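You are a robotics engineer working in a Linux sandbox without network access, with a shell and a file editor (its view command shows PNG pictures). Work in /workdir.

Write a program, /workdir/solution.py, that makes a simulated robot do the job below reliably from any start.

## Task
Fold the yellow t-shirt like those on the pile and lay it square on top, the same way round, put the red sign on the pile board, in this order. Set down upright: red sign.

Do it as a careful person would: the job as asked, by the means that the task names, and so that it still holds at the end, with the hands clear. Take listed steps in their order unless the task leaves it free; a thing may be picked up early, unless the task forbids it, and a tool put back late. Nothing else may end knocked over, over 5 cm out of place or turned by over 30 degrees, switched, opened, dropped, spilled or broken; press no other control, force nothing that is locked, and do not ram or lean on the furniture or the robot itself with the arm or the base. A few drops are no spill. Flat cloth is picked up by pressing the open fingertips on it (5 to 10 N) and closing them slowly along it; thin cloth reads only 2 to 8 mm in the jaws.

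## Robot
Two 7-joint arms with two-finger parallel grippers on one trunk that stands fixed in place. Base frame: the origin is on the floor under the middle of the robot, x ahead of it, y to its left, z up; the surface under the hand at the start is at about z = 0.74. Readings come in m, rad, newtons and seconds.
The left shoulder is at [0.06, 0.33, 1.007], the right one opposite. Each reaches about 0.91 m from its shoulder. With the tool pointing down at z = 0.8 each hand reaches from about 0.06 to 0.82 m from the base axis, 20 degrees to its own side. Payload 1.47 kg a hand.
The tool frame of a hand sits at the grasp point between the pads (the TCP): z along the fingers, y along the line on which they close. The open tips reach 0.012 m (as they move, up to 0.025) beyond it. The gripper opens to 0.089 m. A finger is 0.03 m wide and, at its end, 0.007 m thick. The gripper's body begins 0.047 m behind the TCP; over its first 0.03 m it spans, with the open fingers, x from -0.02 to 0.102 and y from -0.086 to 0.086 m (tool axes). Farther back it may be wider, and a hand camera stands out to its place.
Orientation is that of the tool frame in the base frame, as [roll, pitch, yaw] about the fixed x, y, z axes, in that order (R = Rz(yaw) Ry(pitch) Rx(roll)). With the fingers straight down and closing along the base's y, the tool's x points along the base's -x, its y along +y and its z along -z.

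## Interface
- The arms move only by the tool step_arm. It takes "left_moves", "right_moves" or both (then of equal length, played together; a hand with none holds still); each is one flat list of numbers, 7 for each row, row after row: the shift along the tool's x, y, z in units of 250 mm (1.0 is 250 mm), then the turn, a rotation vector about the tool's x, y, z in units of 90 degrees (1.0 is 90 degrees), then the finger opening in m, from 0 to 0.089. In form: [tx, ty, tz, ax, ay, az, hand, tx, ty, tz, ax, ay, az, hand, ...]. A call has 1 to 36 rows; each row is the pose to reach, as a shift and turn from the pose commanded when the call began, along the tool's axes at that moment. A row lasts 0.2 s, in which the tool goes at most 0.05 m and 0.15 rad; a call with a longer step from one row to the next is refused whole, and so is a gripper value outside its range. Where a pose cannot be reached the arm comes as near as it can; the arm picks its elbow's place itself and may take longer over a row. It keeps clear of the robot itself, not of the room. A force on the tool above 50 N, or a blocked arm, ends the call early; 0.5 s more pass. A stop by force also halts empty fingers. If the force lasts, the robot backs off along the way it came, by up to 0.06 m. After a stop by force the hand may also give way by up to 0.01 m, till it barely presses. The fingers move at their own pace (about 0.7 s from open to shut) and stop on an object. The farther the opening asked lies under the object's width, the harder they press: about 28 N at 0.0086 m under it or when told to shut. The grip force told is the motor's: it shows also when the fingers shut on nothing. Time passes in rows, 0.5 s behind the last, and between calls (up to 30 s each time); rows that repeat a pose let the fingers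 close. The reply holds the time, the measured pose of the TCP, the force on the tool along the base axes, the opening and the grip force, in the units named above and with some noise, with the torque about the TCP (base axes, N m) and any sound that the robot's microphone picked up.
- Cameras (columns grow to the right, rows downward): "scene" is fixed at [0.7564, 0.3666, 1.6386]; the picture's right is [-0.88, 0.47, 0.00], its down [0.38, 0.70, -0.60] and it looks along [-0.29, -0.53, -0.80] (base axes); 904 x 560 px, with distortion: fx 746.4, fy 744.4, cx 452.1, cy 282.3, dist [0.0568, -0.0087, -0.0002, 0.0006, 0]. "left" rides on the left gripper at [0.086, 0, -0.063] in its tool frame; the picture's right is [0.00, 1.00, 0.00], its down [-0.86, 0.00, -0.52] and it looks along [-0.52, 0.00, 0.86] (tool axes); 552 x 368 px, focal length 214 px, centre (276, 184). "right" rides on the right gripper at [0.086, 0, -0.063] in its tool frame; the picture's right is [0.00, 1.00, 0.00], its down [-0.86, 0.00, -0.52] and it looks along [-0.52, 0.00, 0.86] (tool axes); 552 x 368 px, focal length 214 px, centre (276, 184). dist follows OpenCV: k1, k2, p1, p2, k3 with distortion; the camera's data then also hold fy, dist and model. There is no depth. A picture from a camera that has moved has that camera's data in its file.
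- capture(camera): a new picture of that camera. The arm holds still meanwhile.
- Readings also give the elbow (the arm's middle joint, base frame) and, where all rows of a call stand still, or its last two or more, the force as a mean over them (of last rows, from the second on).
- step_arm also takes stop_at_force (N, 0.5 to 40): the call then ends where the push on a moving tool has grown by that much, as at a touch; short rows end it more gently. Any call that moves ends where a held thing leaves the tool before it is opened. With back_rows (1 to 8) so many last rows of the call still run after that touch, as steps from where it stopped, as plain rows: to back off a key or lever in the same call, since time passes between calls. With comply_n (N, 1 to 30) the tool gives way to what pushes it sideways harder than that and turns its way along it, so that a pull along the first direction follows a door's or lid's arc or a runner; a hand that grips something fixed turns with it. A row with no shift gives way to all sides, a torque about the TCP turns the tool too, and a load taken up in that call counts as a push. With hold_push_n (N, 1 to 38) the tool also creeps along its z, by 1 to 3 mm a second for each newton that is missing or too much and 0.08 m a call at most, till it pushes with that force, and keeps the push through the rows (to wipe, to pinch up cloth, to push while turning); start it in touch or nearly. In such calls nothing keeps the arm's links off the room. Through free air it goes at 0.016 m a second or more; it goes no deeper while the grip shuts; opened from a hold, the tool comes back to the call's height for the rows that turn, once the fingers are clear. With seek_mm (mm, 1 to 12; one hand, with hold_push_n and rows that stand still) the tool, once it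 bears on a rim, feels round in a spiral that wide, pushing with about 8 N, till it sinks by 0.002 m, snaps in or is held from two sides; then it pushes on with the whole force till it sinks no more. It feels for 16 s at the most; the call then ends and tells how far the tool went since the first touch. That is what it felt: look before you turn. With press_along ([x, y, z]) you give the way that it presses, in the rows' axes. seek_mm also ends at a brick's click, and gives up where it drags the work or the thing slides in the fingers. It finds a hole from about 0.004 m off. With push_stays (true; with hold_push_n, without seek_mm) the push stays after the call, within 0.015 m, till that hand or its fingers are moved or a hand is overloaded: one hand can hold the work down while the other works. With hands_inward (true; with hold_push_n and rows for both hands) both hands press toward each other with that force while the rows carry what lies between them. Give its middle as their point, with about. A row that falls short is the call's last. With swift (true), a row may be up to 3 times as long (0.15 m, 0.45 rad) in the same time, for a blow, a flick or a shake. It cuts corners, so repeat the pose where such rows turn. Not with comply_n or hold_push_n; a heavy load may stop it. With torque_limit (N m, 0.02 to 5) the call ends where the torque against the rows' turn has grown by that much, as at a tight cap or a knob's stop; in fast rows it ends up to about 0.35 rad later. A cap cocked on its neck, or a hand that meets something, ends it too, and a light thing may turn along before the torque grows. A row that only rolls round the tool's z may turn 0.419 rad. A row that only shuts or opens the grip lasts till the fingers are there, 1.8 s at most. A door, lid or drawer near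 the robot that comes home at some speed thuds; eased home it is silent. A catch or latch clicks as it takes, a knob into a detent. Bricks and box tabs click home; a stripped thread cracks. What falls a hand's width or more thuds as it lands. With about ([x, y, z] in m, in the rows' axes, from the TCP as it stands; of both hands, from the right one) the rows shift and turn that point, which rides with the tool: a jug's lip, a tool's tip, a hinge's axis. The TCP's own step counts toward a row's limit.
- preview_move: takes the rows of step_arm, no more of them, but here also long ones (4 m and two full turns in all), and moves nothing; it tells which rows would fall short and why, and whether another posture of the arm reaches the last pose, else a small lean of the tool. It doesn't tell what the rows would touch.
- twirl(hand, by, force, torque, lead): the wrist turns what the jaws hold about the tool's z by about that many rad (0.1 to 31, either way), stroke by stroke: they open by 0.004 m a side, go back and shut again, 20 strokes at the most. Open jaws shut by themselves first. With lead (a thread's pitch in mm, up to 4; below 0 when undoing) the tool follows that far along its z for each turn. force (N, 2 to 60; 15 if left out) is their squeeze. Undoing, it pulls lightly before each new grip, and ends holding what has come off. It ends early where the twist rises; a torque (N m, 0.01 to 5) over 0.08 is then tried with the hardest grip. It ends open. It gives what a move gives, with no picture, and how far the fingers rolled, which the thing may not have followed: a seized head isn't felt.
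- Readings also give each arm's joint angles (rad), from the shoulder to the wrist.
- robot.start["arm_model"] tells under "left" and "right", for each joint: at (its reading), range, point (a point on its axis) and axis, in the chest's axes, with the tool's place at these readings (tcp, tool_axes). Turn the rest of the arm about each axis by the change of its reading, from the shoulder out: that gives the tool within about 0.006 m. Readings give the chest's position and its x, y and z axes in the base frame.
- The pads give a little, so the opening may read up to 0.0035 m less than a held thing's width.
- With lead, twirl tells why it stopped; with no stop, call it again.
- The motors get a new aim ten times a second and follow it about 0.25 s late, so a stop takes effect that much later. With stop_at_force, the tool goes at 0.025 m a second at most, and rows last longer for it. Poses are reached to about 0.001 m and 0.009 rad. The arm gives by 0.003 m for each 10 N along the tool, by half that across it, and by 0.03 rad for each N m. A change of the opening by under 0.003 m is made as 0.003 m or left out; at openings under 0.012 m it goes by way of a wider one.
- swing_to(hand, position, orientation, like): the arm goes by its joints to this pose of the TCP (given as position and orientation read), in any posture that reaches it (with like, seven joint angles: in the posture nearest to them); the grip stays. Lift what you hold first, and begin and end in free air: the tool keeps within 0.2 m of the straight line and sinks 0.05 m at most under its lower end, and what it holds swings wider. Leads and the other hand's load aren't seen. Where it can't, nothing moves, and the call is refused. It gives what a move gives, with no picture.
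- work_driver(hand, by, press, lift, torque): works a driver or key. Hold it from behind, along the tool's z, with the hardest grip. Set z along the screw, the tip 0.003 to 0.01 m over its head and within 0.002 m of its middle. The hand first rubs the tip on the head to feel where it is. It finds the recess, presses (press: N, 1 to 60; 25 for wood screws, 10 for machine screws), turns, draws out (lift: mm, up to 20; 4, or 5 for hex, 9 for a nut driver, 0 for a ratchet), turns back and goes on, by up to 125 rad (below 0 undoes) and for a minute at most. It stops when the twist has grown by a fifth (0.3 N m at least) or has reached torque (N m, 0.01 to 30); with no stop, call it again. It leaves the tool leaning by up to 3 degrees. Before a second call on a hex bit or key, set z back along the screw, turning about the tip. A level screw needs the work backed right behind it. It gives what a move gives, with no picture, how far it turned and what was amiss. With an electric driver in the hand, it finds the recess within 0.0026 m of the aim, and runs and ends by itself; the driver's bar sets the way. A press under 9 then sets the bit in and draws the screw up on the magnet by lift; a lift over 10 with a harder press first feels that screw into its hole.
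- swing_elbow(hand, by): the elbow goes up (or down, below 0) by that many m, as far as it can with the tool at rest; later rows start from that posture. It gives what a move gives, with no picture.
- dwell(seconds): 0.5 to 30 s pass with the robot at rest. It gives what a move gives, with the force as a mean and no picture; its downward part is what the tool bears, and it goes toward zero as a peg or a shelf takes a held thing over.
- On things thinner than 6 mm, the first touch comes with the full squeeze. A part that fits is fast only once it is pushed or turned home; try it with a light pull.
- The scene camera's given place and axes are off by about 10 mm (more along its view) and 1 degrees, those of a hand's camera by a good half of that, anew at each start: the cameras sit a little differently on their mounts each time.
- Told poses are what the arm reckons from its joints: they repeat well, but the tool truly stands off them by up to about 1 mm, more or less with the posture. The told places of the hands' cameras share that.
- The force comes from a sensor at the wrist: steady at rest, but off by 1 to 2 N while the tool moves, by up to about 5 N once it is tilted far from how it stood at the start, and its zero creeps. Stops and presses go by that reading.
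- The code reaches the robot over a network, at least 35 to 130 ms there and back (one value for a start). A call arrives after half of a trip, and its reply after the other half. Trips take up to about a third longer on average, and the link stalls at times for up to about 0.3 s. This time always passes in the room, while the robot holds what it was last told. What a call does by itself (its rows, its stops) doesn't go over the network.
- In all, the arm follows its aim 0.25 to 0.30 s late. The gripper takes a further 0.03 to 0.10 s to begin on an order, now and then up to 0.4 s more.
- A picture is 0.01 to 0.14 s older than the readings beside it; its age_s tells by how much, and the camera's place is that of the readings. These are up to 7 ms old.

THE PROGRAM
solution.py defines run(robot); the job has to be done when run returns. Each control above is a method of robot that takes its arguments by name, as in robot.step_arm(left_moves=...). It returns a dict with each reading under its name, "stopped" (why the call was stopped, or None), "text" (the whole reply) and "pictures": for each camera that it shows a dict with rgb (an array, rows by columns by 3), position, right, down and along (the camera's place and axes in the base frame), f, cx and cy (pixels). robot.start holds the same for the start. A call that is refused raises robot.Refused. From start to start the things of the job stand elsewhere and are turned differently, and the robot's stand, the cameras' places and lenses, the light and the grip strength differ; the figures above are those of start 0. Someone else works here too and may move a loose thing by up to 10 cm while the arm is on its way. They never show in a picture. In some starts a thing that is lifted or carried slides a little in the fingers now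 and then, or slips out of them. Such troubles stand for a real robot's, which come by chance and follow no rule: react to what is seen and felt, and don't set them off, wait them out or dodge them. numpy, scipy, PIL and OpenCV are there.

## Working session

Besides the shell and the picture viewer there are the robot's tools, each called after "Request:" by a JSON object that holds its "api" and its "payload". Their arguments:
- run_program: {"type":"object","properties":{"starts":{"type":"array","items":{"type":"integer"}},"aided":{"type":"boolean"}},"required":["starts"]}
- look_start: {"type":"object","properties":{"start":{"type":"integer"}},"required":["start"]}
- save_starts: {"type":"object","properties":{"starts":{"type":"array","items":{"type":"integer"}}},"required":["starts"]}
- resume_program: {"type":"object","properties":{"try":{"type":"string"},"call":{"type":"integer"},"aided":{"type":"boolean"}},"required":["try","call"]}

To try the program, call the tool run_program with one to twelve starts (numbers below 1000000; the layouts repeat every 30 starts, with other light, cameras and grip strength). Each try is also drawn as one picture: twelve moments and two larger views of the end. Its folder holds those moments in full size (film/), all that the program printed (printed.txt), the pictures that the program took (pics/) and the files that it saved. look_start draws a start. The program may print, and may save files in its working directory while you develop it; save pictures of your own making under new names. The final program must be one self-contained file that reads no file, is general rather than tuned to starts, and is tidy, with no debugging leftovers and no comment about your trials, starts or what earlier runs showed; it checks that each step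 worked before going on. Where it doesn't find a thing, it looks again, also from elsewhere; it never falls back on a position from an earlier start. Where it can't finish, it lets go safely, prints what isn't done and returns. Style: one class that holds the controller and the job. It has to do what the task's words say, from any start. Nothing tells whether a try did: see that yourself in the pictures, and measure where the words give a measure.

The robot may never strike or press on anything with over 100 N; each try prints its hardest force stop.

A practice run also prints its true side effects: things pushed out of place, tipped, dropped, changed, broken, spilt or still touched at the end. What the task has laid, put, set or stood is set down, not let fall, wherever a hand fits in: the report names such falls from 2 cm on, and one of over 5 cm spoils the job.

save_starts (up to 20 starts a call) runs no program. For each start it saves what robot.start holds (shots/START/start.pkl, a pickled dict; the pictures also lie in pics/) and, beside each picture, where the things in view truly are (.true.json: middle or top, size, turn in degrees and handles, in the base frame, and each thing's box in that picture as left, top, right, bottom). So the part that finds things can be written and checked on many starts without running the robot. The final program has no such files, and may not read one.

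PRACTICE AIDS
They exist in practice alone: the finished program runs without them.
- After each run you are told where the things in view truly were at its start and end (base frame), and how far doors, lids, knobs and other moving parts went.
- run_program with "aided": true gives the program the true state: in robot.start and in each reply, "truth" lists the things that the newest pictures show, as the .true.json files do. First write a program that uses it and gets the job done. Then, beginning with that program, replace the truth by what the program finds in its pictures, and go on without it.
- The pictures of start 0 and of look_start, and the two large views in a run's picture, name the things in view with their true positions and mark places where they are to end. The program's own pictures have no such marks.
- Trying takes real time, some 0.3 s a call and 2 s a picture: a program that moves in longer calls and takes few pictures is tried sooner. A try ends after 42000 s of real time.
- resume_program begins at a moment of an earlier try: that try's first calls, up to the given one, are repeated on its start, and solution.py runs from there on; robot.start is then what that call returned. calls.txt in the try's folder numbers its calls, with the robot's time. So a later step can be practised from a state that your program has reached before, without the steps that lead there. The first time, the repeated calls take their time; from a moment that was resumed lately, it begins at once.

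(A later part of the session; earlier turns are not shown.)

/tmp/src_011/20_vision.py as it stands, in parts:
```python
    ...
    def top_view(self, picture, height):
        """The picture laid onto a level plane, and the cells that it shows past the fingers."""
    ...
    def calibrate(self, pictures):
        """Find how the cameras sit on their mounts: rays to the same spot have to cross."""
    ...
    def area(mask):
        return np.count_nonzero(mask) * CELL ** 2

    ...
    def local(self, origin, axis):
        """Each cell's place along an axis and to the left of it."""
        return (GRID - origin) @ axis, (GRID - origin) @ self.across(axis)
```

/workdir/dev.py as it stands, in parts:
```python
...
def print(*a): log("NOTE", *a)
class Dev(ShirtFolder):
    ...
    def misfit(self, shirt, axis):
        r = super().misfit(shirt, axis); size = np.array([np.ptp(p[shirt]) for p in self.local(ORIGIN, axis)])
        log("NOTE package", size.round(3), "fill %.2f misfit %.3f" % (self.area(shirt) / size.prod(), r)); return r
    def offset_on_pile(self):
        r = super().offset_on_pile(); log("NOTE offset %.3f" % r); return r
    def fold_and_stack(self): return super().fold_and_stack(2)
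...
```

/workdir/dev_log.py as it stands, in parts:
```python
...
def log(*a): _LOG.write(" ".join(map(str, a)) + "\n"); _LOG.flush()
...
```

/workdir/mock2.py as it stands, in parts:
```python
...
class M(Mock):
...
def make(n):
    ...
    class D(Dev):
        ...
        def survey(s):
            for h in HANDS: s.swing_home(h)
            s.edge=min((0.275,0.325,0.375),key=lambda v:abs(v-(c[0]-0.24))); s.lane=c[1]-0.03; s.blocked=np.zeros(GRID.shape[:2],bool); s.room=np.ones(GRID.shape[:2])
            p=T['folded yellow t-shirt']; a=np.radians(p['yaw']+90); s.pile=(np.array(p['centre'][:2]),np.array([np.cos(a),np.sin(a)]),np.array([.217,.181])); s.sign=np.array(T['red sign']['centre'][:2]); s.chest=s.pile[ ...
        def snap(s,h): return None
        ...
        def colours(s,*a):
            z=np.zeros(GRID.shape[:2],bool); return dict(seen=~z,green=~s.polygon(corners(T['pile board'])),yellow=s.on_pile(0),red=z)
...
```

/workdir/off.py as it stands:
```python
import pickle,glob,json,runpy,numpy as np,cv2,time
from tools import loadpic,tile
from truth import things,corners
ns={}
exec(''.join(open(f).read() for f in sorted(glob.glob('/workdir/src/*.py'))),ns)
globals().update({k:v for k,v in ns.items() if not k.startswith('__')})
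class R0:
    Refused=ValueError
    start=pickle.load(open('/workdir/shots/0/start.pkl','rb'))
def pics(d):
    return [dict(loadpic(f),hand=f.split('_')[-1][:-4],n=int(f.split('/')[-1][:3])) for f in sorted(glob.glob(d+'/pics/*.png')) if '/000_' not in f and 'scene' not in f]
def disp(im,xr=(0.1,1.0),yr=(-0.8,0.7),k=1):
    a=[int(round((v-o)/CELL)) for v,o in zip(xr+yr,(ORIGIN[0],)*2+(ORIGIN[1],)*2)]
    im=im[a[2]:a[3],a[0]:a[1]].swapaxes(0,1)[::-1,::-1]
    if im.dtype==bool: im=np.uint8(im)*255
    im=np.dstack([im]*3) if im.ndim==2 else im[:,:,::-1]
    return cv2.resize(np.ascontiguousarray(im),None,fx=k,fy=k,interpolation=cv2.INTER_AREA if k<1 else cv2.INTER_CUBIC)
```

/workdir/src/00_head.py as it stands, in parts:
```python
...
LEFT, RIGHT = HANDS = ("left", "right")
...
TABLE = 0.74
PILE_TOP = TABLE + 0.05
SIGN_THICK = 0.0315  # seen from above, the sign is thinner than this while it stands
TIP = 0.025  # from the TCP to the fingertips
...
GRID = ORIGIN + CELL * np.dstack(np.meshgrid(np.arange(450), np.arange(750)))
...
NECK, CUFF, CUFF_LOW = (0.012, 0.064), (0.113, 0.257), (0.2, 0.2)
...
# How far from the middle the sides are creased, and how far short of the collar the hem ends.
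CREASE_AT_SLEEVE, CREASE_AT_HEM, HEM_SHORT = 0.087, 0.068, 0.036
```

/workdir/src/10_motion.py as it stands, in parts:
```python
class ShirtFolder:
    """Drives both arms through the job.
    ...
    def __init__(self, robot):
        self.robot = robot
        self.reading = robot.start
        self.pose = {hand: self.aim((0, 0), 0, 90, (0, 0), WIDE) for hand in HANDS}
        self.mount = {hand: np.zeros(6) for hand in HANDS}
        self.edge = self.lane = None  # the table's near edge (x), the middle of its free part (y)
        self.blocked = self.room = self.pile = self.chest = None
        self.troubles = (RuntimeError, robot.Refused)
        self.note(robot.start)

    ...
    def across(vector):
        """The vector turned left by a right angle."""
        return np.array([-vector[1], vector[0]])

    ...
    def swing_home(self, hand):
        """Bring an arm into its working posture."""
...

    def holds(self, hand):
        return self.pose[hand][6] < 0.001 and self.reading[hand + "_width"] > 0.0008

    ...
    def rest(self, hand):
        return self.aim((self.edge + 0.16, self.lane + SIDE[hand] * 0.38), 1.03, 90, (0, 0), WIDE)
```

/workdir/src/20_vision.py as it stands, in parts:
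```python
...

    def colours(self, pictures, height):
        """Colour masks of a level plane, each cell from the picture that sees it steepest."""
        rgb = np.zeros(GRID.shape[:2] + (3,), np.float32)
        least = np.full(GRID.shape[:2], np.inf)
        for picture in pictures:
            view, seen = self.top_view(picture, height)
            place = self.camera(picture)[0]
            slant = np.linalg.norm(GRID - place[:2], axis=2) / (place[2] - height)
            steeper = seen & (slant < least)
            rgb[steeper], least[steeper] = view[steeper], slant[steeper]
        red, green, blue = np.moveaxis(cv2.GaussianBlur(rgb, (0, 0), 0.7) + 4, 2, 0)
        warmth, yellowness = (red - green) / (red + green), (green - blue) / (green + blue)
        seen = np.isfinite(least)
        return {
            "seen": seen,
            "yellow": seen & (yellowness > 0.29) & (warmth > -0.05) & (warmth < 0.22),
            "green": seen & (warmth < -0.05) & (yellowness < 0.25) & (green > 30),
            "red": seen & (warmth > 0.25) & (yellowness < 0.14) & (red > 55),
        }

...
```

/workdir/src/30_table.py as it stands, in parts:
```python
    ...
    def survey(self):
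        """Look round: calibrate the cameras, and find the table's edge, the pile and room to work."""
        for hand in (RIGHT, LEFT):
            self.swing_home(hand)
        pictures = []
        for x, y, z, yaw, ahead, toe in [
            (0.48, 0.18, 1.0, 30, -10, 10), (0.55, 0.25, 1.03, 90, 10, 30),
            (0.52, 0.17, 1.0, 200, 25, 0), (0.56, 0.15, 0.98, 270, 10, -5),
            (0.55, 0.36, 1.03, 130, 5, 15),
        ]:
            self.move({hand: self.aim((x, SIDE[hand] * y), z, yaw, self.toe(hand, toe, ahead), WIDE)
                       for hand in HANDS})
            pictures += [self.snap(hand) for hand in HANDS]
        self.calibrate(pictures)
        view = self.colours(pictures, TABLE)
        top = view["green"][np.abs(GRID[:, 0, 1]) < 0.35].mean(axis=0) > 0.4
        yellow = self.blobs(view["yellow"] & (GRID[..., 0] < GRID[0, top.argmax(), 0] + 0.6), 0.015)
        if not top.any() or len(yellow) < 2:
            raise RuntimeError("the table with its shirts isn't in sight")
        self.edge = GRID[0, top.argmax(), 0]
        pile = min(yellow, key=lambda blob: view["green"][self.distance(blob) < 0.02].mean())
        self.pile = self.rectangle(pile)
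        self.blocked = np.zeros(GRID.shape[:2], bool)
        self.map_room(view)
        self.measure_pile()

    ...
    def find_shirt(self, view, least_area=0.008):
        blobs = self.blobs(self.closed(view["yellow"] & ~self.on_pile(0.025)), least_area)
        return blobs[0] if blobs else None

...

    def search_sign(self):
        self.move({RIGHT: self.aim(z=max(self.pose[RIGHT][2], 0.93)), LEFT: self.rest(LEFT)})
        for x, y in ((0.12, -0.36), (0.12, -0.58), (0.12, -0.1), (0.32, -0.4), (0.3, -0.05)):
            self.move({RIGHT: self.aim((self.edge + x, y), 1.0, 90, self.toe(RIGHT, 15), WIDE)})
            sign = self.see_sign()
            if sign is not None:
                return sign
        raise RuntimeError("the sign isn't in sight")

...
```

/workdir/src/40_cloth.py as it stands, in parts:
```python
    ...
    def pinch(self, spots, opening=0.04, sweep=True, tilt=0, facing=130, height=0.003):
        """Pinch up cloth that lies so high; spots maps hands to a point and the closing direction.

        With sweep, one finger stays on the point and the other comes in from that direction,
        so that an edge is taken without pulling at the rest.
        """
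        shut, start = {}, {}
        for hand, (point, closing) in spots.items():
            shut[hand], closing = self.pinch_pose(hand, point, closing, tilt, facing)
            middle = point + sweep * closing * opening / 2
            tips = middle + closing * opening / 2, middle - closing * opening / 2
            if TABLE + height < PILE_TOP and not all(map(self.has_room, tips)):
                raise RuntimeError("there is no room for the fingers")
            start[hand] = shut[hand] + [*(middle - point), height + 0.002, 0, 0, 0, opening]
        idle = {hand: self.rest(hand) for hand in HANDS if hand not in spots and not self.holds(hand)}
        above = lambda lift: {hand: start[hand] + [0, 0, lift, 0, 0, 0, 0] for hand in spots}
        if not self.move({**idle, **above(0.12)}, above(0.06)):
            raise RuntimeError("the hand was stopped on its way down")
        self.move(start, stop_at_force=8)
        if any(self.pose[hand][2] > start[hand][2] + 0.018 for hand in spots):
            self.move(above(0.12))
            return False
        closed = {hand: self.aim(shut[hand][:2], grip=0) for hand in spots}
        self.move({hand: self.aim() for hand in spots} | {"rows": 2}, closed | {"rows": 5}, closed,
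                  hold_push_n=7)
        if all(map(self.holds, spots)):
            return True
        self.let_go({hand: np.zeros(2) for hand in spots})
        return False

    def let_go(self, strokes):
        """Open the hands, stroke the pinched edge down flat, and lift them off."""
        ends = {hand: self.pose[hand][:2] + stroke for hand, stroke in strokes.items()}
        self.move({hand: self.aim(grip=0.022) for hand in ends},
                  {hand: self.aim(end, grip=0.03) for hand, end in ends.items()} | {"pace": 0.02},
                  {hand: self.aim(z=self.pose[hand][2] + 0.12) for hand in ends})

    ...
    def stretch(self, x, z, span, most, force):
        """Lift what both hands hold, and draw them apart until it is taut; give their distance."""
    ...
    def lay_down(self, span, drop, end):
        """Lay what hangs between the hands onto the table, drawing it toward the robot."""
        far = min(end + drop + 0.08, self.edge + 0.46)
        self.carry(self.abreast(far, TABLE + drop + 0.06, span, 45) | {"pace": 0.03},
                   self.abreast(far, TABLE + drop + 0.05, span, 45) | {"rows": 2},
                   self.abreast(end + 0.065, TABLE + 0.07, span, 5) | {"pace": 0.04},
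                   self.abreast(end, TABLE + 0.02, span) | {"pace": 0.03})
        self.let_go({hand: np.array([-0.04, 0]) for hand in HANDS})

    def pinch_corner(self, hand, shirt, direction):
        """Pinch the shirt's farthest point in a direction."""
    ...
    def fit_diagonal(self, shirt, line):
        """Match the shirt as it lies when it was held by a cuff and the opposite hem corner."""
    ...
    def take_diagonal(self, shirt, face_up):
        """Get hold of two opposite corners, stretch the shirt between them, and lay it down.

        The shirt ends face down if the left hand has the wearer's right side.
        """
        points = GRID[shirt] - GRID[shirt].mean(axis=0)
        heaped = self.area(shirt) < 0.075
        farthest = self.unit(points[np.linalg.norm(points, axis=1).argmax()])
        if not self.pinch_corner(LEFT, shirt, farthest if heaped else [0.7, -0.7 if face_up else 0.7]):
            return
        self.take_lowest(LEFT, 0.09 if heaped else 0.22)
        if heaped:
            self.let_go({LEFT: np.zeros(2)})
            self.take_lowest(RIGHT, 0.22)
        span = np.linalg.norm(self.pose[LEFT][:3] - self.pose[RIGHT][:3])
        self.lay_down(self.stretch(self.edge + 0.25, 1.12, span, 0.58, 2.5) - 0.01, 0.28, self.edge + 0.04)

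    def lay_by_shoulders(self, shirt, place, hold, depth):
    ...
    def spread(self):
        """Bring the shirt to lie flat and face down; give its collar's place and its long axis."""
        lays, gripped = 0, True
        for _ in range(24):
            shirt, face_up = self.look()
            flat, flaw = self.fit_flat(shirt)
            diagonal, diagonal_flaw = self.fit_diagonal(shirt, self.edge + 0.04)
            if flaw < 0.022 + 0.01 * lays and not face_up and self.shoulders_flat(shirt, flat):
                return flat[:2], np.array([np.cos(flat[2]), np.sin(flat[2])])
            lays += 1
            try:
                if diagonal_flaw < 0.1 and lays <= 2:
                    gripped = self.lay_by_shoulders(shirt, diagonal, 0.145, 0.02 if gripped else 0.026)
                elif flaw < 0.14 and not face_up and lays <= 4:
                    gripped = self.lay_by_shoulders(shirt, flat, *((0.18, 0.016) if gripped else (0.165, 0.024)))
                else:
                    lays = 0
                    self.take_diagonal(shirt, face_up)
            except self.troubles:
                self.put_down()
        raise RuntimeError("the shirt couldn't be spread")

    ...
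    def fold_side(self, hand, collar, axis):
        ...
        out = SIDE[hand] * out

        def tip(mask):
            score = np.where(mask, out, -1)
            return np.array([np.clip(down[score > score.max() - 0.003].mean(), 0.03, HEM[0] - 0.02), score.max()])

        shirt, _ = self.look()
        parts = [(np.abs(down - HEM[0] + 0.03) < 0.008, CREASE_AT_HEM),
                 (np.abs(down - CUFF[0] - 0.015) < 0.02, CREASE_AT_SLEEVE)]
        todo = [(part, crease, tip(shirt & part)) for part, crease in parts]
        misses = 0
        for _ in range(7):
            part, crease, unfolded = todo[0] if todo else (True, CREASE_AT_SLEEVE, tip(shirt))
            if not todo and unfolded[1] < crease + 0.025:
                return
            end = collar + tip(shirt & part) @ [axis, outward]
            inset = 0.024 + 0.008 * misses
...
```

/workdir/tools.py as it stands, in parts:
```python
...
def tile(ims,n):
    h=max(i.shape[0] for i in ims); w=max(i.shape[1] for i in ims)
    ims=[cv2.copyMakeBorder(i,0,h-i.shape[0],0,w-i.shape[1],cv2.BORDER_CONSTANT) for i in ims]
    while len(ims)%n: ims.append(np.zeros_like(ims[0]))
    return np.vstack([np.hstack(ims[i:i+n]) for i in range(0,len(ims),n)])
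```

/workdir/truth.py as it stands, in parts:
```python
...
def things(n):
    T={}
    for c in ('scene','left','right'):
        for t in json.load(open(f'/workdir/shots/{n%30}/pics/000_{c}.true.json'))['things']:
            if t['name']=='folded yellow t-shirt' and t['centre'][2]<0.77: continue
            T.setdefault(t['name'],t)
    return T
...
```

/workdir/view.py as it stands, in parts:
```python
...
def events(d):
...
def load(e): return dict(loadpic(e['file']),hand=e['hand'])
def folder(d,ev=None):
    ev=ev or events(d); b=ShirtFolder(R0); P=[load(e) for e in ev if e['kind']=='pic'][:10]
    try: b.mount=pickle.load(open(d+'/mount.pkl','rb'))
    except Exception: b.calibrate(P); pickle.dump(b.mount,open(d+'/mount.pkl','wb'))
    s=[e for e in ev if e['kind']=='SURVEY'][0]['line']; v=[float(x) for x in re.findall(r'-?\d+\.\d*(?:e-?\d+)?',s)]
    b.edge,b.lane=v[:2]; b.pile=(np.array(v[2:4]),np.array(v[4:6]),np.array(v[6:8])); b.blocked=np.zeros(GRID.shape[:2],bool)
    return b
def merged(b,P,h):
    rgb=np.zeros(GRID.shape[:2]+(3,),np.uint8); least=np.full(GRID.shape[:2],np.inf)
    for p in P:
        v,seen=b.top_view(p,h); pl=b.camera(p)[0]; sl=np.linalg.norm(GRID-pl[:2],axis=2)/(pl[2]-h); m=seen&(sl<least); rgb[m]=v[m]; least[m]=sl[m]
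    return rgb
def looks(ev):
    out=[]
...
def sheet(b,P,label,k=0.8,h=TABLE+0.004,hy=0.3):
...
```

View /workdir/v/a.png

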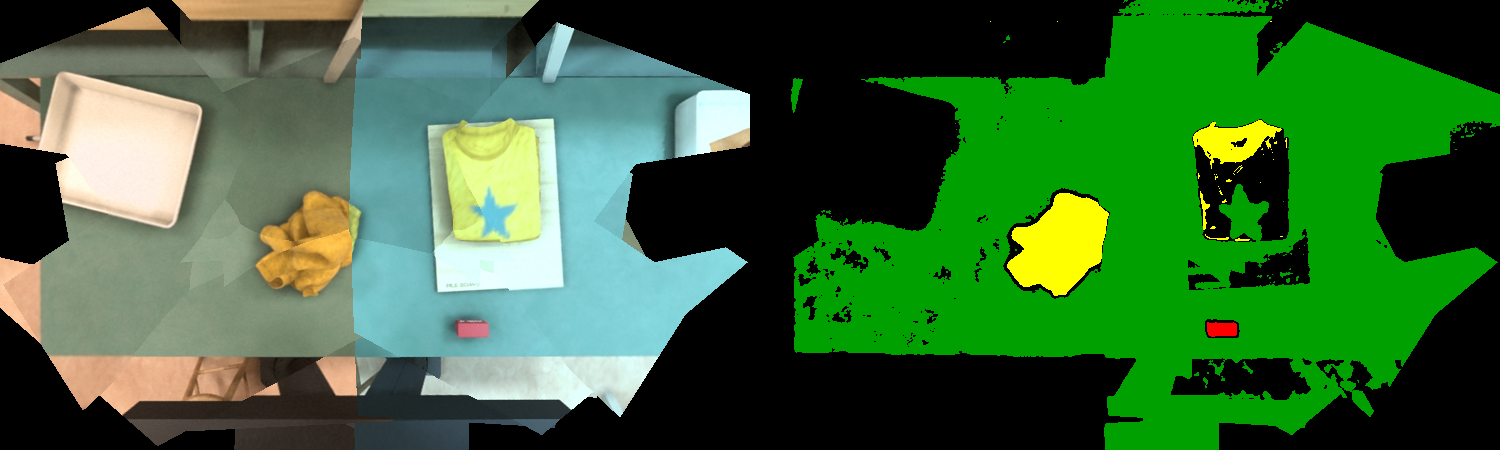

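```bash
cd /workdir && python view.py all 012 c=6 k=0.45 9:262-311 && grep -n "" runs/012_start9/log.txt | sed -n '/#267/,/#305/p' | grep -v " pic " | sed 's/ q=\[[^]]*\]//g; s/ g=[0-9.]* f=\[[^]]*\]//g; s/ real=[0-9]*//' | cut -c1-150
```

```text
347:#267 t=726.0 n=12 | l [0.332, -0.146, 0.831] w=0.0448 | r [0.447, -0.365, 1.054] w=0.0887
348:#268 t=729.1 n=2 | l [0.331, -0.144, 0.769] w=0.0448
349:#269 t=736.9 n=8 | l [0.333, -0.146, 0.768] w=0.008
350:PINCH {'left': [0.331, -0.144, 0.991, 0.135]} True
351:#270 t=743.1 n=28 | l [0.304, 0.137, 0.848] w=0.0044 | r [0.448, -0.364, 1.055] w=0.0887
352:#271 t=745.1 n=6 | r [0.539, -0.142, 1.022] w=0.0887
354:#273 t=748.4 n=12 | r [0.547, 0.093, 0.832] w=0.0452
355:#274 t=751.5 n=2 | r [0.547, 0.094, 0.772] w=0.0456
356:#275 t=754.8 n=8 | r [0.547, 0.095, 0.772] w=0.0055
357:PINCH {'right': [0.546, 0.093, -0.552, 0.834]} True
358:#276 t=756.9 n=5 | l [0.304, 0.137, 0.968] w=0.0304
359:#277 t=763.8 n=31 | l [0.449, 0.396, 1.054] w=0.0887 | r [0.302, -0.102, 0.981] w=0.0047
360:#278 t=766.4 n=6 | l [0.538, 0.176, 1.022] w=0.0887
362:TROUBLE the hands would meet
363:#280 t=768.9 n=8 | l [0.447, 0.397, 1.056] w=0.0887
364:#281 t=773.7 n=21 | r [0.409, 0.016, 0.815] w=0.0044
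365:#282 t=775.8 n=5 | r [0.409, 0.015, 0.935] w=0.0296
366:#283 t=779.0 n=9 | l [0.448, 0.395, 1.055] w=0.0887 | r [0.45, -0.362, 1.055] w=0.0887
367:#284 t=780.4 n=0 | l [0.42, 0.3, 1.106] w=0.0887
368:#285 t=782.6 n=0 | r [0.42, -0.3, 1.105] w=0.0887
369:#286 t=784.2 n=4 | l [0.508, 0.194, 1.063] w=0.0887 | r [0.508, -0.163, 1.062] w=0.0887
372:LOOK area 0.0301 star False lane 0.016
373:FIT [ 0.147 -0.01   0.   ] 3.406 1.38
374:#289 t=787.1 n=9 | l [0.353, 0.024, 0.831] w=0.0452 | r [0.448, -0.364, 1.056] w=0.0887
375:#290 t=790.2 n=2 | l [0.356, 0.025, 0.772] w=0.0452
376:#291 t=798.2 n=8 | l [0.356, 0.025, 0.772] w=0.0087
377:PINCH {'left': [0.355, 0.025, 0.96, 0.28]} True
378:#292 t=804.2 n=27 | l [0.302, 0.135, 0.851] w=0.004 | r [0.448, -0.364, 1.055] w=0.0887
379:#293 t=806.2 n=6 | r [0.538, -0.143, 1.024] w=0.0887
381:#295 t=809.8 n=14 | r [0.527, 0.045, 0.831] w=0.0456
382:#296 t=812.9 n=2 | r [0.526, 0.044, 0.77] w=0.0456
383:#297 t=815.9 n=8 | r [0.527, 0.046, 0.769] w=0.0076
384:PINCH {'right': [0.526, 0.044, -0.328, 0.945]} True
385:#298 t=817.7 n=5 | l [0.302, 0.136, 0.971] w=0.03
386:#299 t=825.2 n=33 | l [0.449, 0.396, 1.054] w=0.0887 | r [0.303, -0.103, 0.979] w=0.0068
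387:#300 t=827.8 n=6 | l [0.538, 0.176, 1.022] w=0.0887
389:#302 t=831.8 n=12 | l [0.476, -0.058, 0.831] w=0.0452
390:#303 t=834.9 n=2 | l [0.476, -0.058, 0.77] w=0.0452
391:#304 t=838.3 n=8 | l [0.477, -0.06, 0.768] w=0.0044
392:PINCH {'left': [0.477, -0.057, 0.522, 0.853]} True
393:#305 t=841.9 n=15 | l [0.527, 0.165, 1.138] w=0.0044 | r [0.53, -0.134, 1.14] w=0.0068
```

View /workdir/v/a.png

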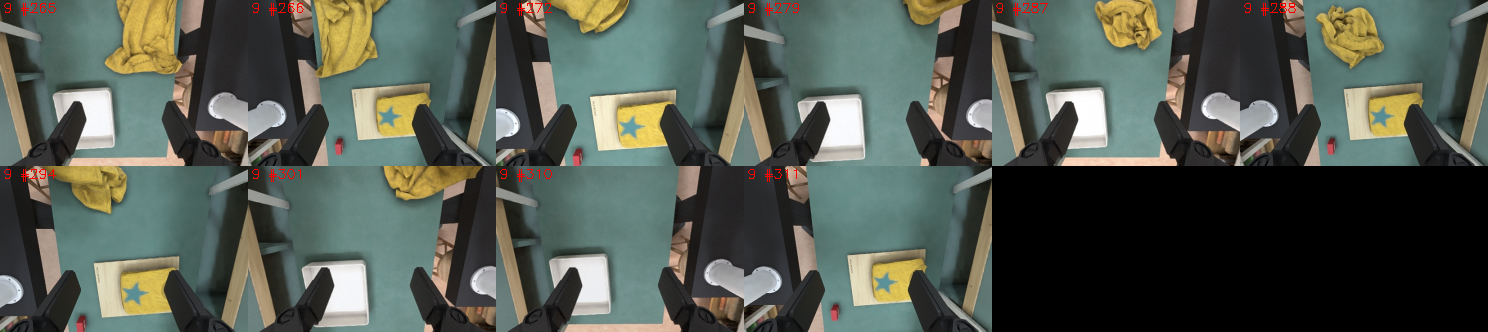

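```bash
cd /workdir && grep " pic " runs/012_start9/log.txt | sed -n '/#265/,/#310/p' | cut -c1-170; ls runs/012_start9/film; grep -h " pic " runs/012_*/log.txt | python -c "
import sys,re,ast
c=0;t=0
for l in sys.stdin:
    m=re.match(r'#(\d+) pic (\w+) (\(.*?\))',l)
    if not m: continue
    v=ast.literal_eval(m[3]); z=min(p[2] for p in v[0]+[v[1]]); t+=1; c+=z<0.72
print(c,t)"; for n in 4 5 6 8 9 10 13 15 17 18 20; do echo $n $(grep TROUBLE runs/012_start$n/log.txt | cut -c9-32 | tr '\n' '|'); done
```

```text
#265 pic left ([[0.486, -0.082, 0.744], [0.322, -0.11, 0.742], [0.417, 0.077, 0.765], [0.572, 0.147, 0.741]], [0.357, 0.106, 0.763], 0.48, 0.788)
#266 pic right ([[0.486, -0.082, 0.744], [0.322, -0.11, 0.742], [0.417, 0.077, 0.765], [0.572, 0.147, 0.741]], [0.357, 0.106, 0.763], 0.48, 0.788)
#272 pic right ([[0.407, 0.039, 0.755], [0.287, 0.148, 0.809], [0.448, 0.138, 0.747], [0.569, 0.129, 0.741]], [0.469, 0.063, 0.749], 0.29, 0.852)
#279 pic left ([[0.324, -0.166, 0.826], [0.375, -0.067, 0.753], [0.398, -0.09, 0.743], [0.336, -0.083, 0.881]], [0.356, -0.134, 0.776], 0.17, 0.984)
#287 pic left ([[0.464, -0.124, 0.763], [0.466, -0.018, 0.742], [0.486, -0.066, 0.741], [0.442, 0.037, 0.794]], [0.52, -0.055, 0.77], 0.23, 0.817)
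#288 pic right ([[0.464, -0.124, 0.763], [0.466, -0.018, 0.742], [0.486, -0.066, 0.741], [0.442, 0.037, 0.794]], [0.52, -0.055, 0.77], 0.23, 0.817)
#294 pic right ([[0.47, 0.098, 0.793], [0.474, 0.032, 0.743], [0.509, 0.014, 0.741], [0.328, 0.16, 0.741]], [0.495, 0.101, 0.761], 0.24, 0.842)
#301 pic left ([[0.503, -0.093, 0.742], [0.435, -0.078, 0.777], [0.305, -0.109, 0.926], [0.45, 0.014, 0.758]], [0.277, -0.036, 0.865], 0.24, 0.973)
#310 pic left ([[0.248, 0.042, 0.037], [0.201, 0.133, 0.057], [0.289, 0.224, 0.001], [0.358, -0.053, 0.009]], [0.373, 0.04, 0.004], 0.25, 0.086)
00_0s.png
01_45s.png
02_71s.png
03_118s.png
04_152s.png
05_214s.png
06_274s.png
07_386s.png
08_479s.png
09_668s.png
10_783s.png
11_872s.png
19 1063
4 None|
5 None|
6 the shirt isn't folded n|the hands would meet|the shirt's edge isn't w|the shirt's edge isn't w|
8 the shirt isn't folded n|the hand was stopped on |
9 the hand was stopped on |the load slipped or the |the hand was stopped on |the hands would meet|the shirt isn't in sight|
10 None|the hand was stopped on |
13 None|the hand was stopped on |
15 None|the hand was stopped on |the hands would meet|
17 the shirt isn't folded n|the hands would meet|the hand was stopped on |
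18 the shirt's edge isn't w|the shirt's edge isn't w|the hand was stopped on |the hand was stopped on |the load slipped or the |the load slipped or the |
20 the hand was stopped on |None|the hand was stopped on |the hand was stopped on |the hands would meet|
```

```bash
cd /workdir && cat > a.py <<'E'
from view import *
ims=[]
for run in ('009','011','012'):
  for d in sorted(glob.glob(f'runs/{run}_start*')):
    try: ev=events(d); b=folder(d,ev)
    except Exception: continue
    for P,l in looks(ev):
        t=P[-1]['truth']
        m=b.find_shirt(b.colours([load(p) for p in P],TABLE+0.004)) if run=='012' else None
        over=b.area(m&(GRID[...,0]<b.edge-0.005)) if m is not None else 0
        if t and (min(p[2] for p in t[0]+[t[1]])<0.725 or over>0.002): ims.append(sheet(b,P,f"{d[5:].replace('_start','/')} #{P[0]['n']}",0.7))
print(len(ims)); cv2.imwrite('v/a.png',tile(ims[:28],7))
E
python a.py
```

```text
31
```

View /workdir/v/a.png

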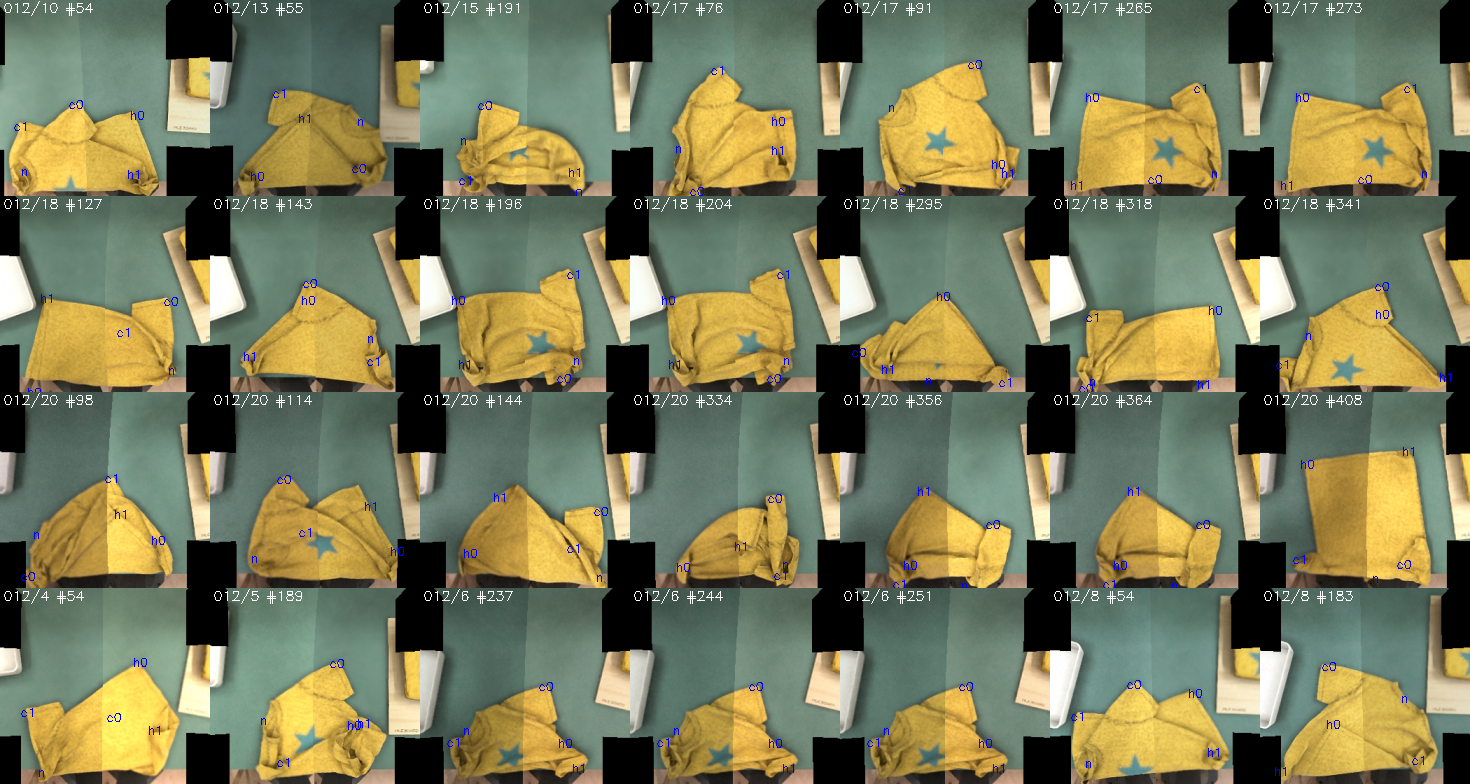

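```bash
cd /workdir && cat > strip.py <<'E'
"""strip.py RUN: left/right extents (mm) of the lengthwise fold at several distances from the collar"""
from view import *
for run in sys.argv[1:]:
  for d in sorted(glob.glob(f'runs/{run}_start*')):
    try: ev=events(d); b=folder(d,ev)
    except Exception: continue
    tag=False
    for i,e in enumerate(ev):
        if e['kind']=='FIT': v=[float(x) for x in re.findall(r'-?\d+\.\d*',e['line'])]
        if e['kind']=='HALF': tag=True
        if e['kind']=='LOOK' and tag:
            tag=False; P=[x for x in ev[:i] if x['kind']=='pic'][-2:]; m=b.find_shirt(b.colours([load(p) for p in P],TABLE+0.006))
            c,ax=np.array(v[:2]),np.array([np.cos(v[2]),np.sin(v[2])]); down,out=b.local(c,ax); t=P[-1]['truth']
            nk=np.array(t[1][:2])-c if t else np.zeros(2)
            f=lambda x:out[m&(abs(down-x)<0.004)]
            res=' '.join(x['line'][5:] .replace('package','') for x in ev[i:i+40] if x.get('line','').startswith(('NOTE package','NOTE offset')))
            print(d[5:].replace('_start','/').ljust(6),' '.join('%3d/%3d'%(1e3*f(x).max(),-1e3*f(x).min()) for x in (0.06,0.13,0.21,0.29,0.39)),'n %3d %3d'%(1e3*nk@ax,1e3*nk@b.across(ax)),re.sub(r'fill|misfit|0\.','',res))
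E
python strip.py 011 012
```

```text
011/0   77/ 94  78/ 99  81/ 96  78/ 91  74/ 71 n  21  -5  [223 209]  84  034 offset 024
011/1   86/ 86  83/ 86  80/ 81  78/ 74  74/ 59 n  24  -5 
011/11  91/ 52  91/ 84  87/ 98  81/ 92  72/ 77 n  27   6 
011/12 102/ 93 100/ 95  98/ 95  90/ 93  76/ 87 n  18   2  [205 205]  91  019 offset 022
011/14  84/ 83  89/ 83  91/ 74  81/ 60  85/ 12 n  24  -9 
011/19  89/ 84  89/ 82  91/ 85  88/ 79  77/ 77 n  19   8  [221 184]  89  020 offset 012
011/2   82/ 81  88/ 83  89/ 83  86/ 88  62/ 66 n  21  -6  [234 186]  89  021 offset 044
011/24  77/ 76  82/ 73  83/ 68  78/ 62  62/ 62 n  26   5 
011/29  88/ 91  86/ 96  89/ 97  88/ 96  84/ 85 n  18  -4  [207 193]  92  018 offset 019
011/3   85/ 88  85/ 90  81/ 87  79/ 75  85/ 54 n  21   6  [209 179]  93  013 offset 008
011/7   86/ 80  89/ 86  87/ 93  86/ 89  88/ 85 n  29  -1  [227 197]  90  020 offset 019
012/10  74/ 71  75/ 76  67/ 79  72/ 79  81/ 49 n  22   1  [214 167]  89  018 offset 032
012/10  68/ 74  78/ 75  81/ 73  87/ 65  90/ 49 n  19  -6  [21  163]  90  023 offset 019
012/13  60/ 62  67/ 82  73/ 95  71/ 85  79/ 66 n  21  -2  [206 175]  88  021 offset 024
012/13  74/ 87  77/ 88  81/ 90  74/ 83  70/ 59 n  17  -9  [224 177]  85  026 offset 010
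012/15  67/ 76  74/ 81  76/ 81  80/ 71  86/ 63 n  27   6  [211 177]  87  024 offset 019
012/17  72/ 77  79/ 92  80/ 95  79/ 86  77/ 70 n  20  11  [209 191]  85  028
012/17  65/ 78  73/ 80  73/ 81  76/ 74  82/ 61 n  23   6  [213 168]  89  021 offset 011
012/20  74/ 65  77/ 75  79/ 83  74/ 79  76/ 64 n  29  -2  [205 166]  88  020 offset 021
012/4   80/ 73  81/ 78  80/ 83  81/ 80  79/ 74 n  24  12  [21  173]  93  015 offset 024
012/4   69/ 76  75/ 80  68/ 79  77/ 74  77/ 58 n  24   5  [215 162]  89  027 offset 008
012/5   89/ 62  92/ 75  90/ 80  89/ 78  73/ 70 n  23  10  [215 177]  91  017 offset 040
012/5   75/ 78  70/ 79  63/ 76  68/ 71  70/ 67 n  26   0  [219 157]  93  030 offset 006
012/6   66/ 66  78/ 65  75/ 70  80/ 65  74/ 50 n  18   1  [214 154]  87  035
012/6   66/ 73  78/ 83  86/ 85  88/ 81  78/ 61 n  24  -2  [208 192]  83  032 offset 031
012/8   76/ 69  78/ 71  76/ 69  80/ 65  88/ 51 n  14   4  [202 156]  94  029
012/8   69/ 81  68/ 87  69/ 86  75/ 79  81/ 54 n  27  -1  [203 164]  92  022 offset 026
```

```bash
cd /workdir && cat > a.py <<'E'
from view import *
seen_=set(); R=[]
for d in sorted(glob.glob('runs/0*_start*'))[::-1]:
    n=int(d.split('start')[1])
    if n in seen_ or not os.path.exists(d+'/log.txt') if (os:=__import__('os')) else 0: continue
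    try: ev=events(d); P=[load(e) for e in ev if e['kind']=='pic'][:10]
    except Exception: continue
    if len(P)<10 or [p['hand'] for p in P]!=['left','right']*5: continue
    seen_.add(n); R.append((n,d,P))
pickle.dump(R,open('/tmp/surveys.pkl','wb')); print(sorted(seen_))
b=ShirtFolder(R0)
for n,d,P in sorted(R,key=lambda r:r[0]):
    T=things(n); row=[]
    for h in HANDS:
        rgb=merged(b,[p for p in P if p['hand']==h],TABLE).astype(float); m=(rgb.sum(2)>0)&(abs(GRID[...,0]-0.6)<0.18)&(abs(GRID[...,1])<0.5)
        c=rgb[m]; lo,hi=np.percentile(c[:,0],[15,55]); t=np.median(c[(c[:,0]>=lo)&(c[:,0]<=hi)],axis=0)
        row.append('%s g%3d r/g %.2f b/g %.2f'%(h[0],t[1],t[0]/t[1],t[2]/t[1]))
    print(n,*row,sep=' | ')
E
python a.py
```

```text
[0, 1, 2, 3, 4, 5, 6, 7, 8, 9, 10, 11, 12, 13, 14, 15, 16, 17, 18, 19, 20, 21, 24, 29]
0 | l g112 r/g 0.82 b/g 0.88 | r g143 r/g 0.83 b/g 0.88
1 | l g147 r/g 0.81 b/g 0.86 | r g151 r/g 0.83 b/g 0.85
2 | l g125 r/g 0.78 b/g 0.93 | r g105 r/g 0.79 b/g 0.91
3 | l g121 r/g 0.70 b/g 0.93 | r g141 r/g 0.77 b/g 0.90
4 | l g145 r/g 0.82 b/g 0.88 | r g166 r/g 0.83 b/g 0.84
5 | l g118 r/g 0.81 b/g 0.87 | r g142 r/g 0.80 b/g 0.89
6 | l g 95 r/g 0.79 b/g 0.91 | r g136 r/g 0.83 b/g 0.88
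7 | l g106 r/g 0.80 b/g 0.85 | r g112 r/g 0.81 b/g 0.85
8 | l g150 r/g 0.77 b/g 0.95 | r g151 r/g 0.77 b/g 0.93
9 | l g117 r/g 0.79 b/g 0.95 | r g132 r/g 0.75 b/g 0.96
10 | l g152 r/g 0.82 b/g 0.88 | r g155 r/g 0.81 b/g 0.90
11 | l g124 r/g 0.81 b/g 0.90 | r g133 r/g 0.79 b/g 0.87
12 | l g135 r/g 0.75 b/g 0.89 | r g124 r/g 0.78 b/g 0.86
13 | l g105 r/g 0.78 b/g 0.92 | r g 98 r/g 0.78 b/g 0.93
14 | l g112 r/g 0.82 b/g 0.88 | r g132 r/g 0.82 b/g 0.88
15 | l g155 r/g 0.79 b/g 0.89 | r g147 r/g 0.80 b/g 0.89
16 | l g136 r/g 0.89 b/g 0.82 | r g175 r/g 0.62 b/g 1.02
17 | l g127 r/g 0.80 b/g 0.89 | r g137 r/g 0.82 b/g 0.85
18 | l g114 r/g 0.81 b/g 0.88 | r g143 r/g 0.83 b/g 0.87
19 | l g127 r/g 0.90 b/g 0.88 | r g132 r/g 0.90 b/g 0.84
20 | l g116 r/g 0.81 b/g 0.92 | r g149 r/g 0.81 b/g 0.90
21 | l g141 r/g 0.77 b/g 0.93 | r g151 r/g 0.81 b/g 0.88
24 | l g130 r/g 0.78 b/g 0.88 | r g145 r/g 0.79 b/g 0.84
29 | l g122 r/g 0.83 b/g 0.84 | r g146 r/g 0.85 b/g 0.84
```

```bash
cd /workdir && python - <<'E'
def sub(f,a,b):
    s=open(f).read(); assert s.count(a)==1,(f,a,s.count(a)); open(f,'w').write(s.replace(a,b))
H,M,V,T,C,J=['src/'+x for x in ('00_head.py','10_motion.py','20_vision.py','30_table.py','40_cloth.py','50_job.py')]
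sub(H,'PILE_TOP = TABLE + 0.05\n','TABLE_COLOUR = np.array([104, 130, 115])\nPILE_TOP = TABLE + 0.05\n')
sub(H,'0.087, 0.068, 0.036','0.09, 0.068, 0.05')
sub(M,'''        self.edge = self.lane = None''','''        self.gain = {hand: np.ones(3) for hand in HANDS}
        self.edge = self.lane = None''')
sub(M,'''        self.blocked = self.room = self.pile = self.chest = None
''','''        self.blocked = self.room = self.pile = self.chest = None
        self.laid_at = 0  # the x of the line along which the shirt was last let go
''')
sub(M,'''    def holds(self, hand):''','''    def unwind(self):
        """Swing an empty arm back once its shoulder has crept round toward the end of its range."""
        for hand in HANDS:
            if not self.holds(hand) and abs(self.reading[hand + "_joint angles"][0]) > 0.75:
                self.swing_home(hand)

    def holds(self, hand):''')
sub(V,'''    def colours(self, pictures, height):''','''    def balance(self, pictures):
        """Cancel each camera's colour cast and brightness; nothing on the table is less red than its top."""
        middle = (np.abs(GRID[..., 0] - 0.6) < 0.18) & (np.abs(GRID[..., 1]) < 0.5)
        for hand in HANDS:
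            views = [self.top_view(picture, TABLE) for picture in pictures if picture["hand"] == hand]
            rgb = np.concatenate([view[seen & middle] for view, seen in views])
            low, high = np.percentile(rgb[:, 0], [15, 55])
            self.gain[hand] = TABLE_COLOUR / np.median(rgb[(rgb[:, 0] >= low) & (rgb[:, 0] <= high)], axis=0)

    def colours(self, pictures, height):''')
sub(V,'rgb[steeper], least[steeper] = view[steeper], slant[steeper]','rgb[steeper], least[steeper] = view[steeper] * self.gain[picture["hand"]], slant[steeper]')
sub(V,'(warmth > -0.05) & (warmth < 0.22)','(warmth > -0.09) & (warmth < 0.22)')
sub(V,'(yellowness < 0.25) & (green > 30)','(yellowness < 0.25) & (green > 30) & (red < 180)')
sub(T,'''        self.calibrate(pictures)
''','''        self.calibrate(pictures)
        self.balance(pictures)
''')
sub(T,'''    def search_sign(self):
''','''    def search_sign(self):
''')
sub(T,'''LEFT: self.rest(LEFT)})
        for x, y in''','''LEFT: self.rest(LEFT)})
        self.unwind()
        for x, y in''')
sub(C,'''        idle = {hand: self.rest(hand)''','''        self.unwind()
        idle = {hand: self.rest(hand)''')
sub(C,'''                 (np.abs(down - CUFF[0] - 0.015) < 0.02, CREASE_AT_SLEEVE)]''','''                 ((down > CUFF[0] - 0.015) & (down < 0.25), CREASE_AT_SLEEVE)]''')
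sub(C,'''        self.lay_down(self.stretch(self.edge + 0.25, 1.12, span, 0.58, 2.5) - 0.01, 0.28, self.edge + 0.04)
''','''        span = self.stretch(self.edge + 0.25, 1.12, span, 0.58, 2.5) - 0.01
        in_the_way = (self.room < 0) & (np.abs(np.abs(GRID[..., 1] - self.lane) - span / 2) < 0.01)
        end = np.clip(GRID[in_the_way][:, 0].min(initial=1) - 0.02 - self.edge, 0.05, 0.08 if span > 0.49 else 0.12)
        self.lay_down(span, 0.28, self.edge + end)
''')
sub(C,'''        self.let_go({hand: np.array([-0.04, 0]) for hand in HANDS})
''','''        self.let_go({hand: np.array([-0.04, 0]) for hand in HANDS})
        self.laid_at = end
''')
sub(C,'self.fit_diagonal(shirt, self.edge + 0.04)','self.fit_diagonal(shirt, max(self.laid_at, self.edge))')
s=open('view.py').read()
s=s.replace("    s=[e for e in ev if e['kind']=='SURVEY']","    b.balance(P)\n    s=[e for e in ev if e['kind']=='SURVEY']"); open('view.py','w').write(s)
E
grep -n "joint" dev_log.py | cut -c1-100; python -c "
import pickle;print([k for k in pickle.load(open('/workdir/shots/0/start.pkl','rb'))])"
cat > a.py <<'E'
from view import *
ims=[]
for n,d,P in sorted(pickle.load(open('/tmp/surveys.pkl','rb')),key=lambda r:r[0]):
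    b=ShirtFolder(R0); T=things(n)
    try: b.mount=pickle.load(open(d+'/mount.pkl','rb'))
    except Exception: b.calibrate(P)
    it=iter(P); b.snap=lambda h:next(it); b.move=lambda *a,**k:True; b.swing_home=lambda h:0; b.calibrate=lambda p:0; b.measure_pile=lambda:0
    b.survey(); view=b.colours(P,TABLE)
    print(n,round(b.edge,3),round(b.lane,3),(b.pile[0]-T['folded yellow t-shirt']['centre'][:2]).round(3),b.pile[2].round(2),end=' ;; ')
    m=np.zeros(GRID.shape[:2]+(3,),np.uint8); m[view['seen']]=90; m[view['green']]=(0,130,0); m[b.room<0]//=2; m[b.blocked]=(120,120,255); m[view['yellow']]=(255,255,0); m[view['red']]=(255,0,0)
    im=disp(m,(0.2,0.95),(-0.65,0.65),0.45); cv2.putText(im,str(n),(3,12),0,0.45,(255,255,255),1); ims.append(im)
cv2.imwrite('v/a.png',tile(ims,5))
E
python a.py
```

```text
21:                log(f"#{s.n} t={r['time_s']:.1f} real={_time.time()-t:.0f} n={n}", *[f"| {h[0]} {
23:                    if line and not line.startswith(("time_s", "left_", "right_", "chest ", "left
['stopped', 'text', 'time_s', 'left_position', 'left_orientation', 'left_ft_force', 'left_wrist_torque', 'left_width', 'left_grip_force', 'left_joint angles', 'left_elbow', 'right_position', 'right_orientation', 'right_ft_force', 'right_wrist_torque', 'right_width', 'right_grip_force', 'right_joint angles', 'right_elbow', 'chest position', 'chest axes', 'pictures', 'arm_model']
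0 0.338 0.006 [0.006 0.001] [0.25 0.2 ] ;; 1 0.29 0.06 [ 0.007 -0.005] [0.24 0.19] ;; 2 0.288 0.082 [ 0.004 -0.008] [0.24 0.19] ;; 3 0.338 0.086 [ 0.008 -0.   ] [0.25 0.2 ] ;; 4 0.288 0.044 [0.001 0.   ] [0.24 0.2 ] ;; 5 0.288 0.01 [-0.001 -0.003] [0.24 0.2 ] ;; 6 0.288 0.056 [0.004 0.003] [0.24 0.21] ;; 7 0.338 0.148 [0.009 0.004] [0.25 0.2 ] ;; 8 0.39 0.07 [0.02  0.005] [0.27 0.2 ] ;; 9 0.29 0.012 [0.004 0.004] [0.25 0.2 ] ;; 10 0.338 0.162 [0.008 0.003] [0.25 0.2 ] ;; 11 0.288 0.058 [ 0.001 -0.005] [0.24 0.19] ;; 12 0.39 0.086 [0.014 0.008] [0.25 0.2 ] ;; 13 0.29 -0.006 [ 0.001 -0.001] [0.24 0.2 ] ;; 14 0.288 0.042 [0.003 0.001] [0.24 0.21] ;; 15 0.286 0.086 [ 0.003 -0.003] [0.25 0.19] ;; 16 0.286 0.058 [0.003 0.   ] [0.24 0.19] ;; 17 0.338 0.044 [0.009 0.001] [0.25 0.2 ] ;; 18 0.288 0.012 [ 0.005 -0.005] [0.24 0.19] ;; 19 0.288 0.042 [ 0.006 -0.005] [0.25 0.19] ;; 20 0.338 0.032 [ 0.003 -0.004] [0.25 0.2 ] ;; 21 0.288 0.04 [0.002 0.002] [0.24 0.21] ;; 24 0.288 0.114 [0.003 0.004] [0.24 0.2 ] ;; 29 0.288 0.044 [ 0.006 -0.007] [0.25 0.19] ;; 
```

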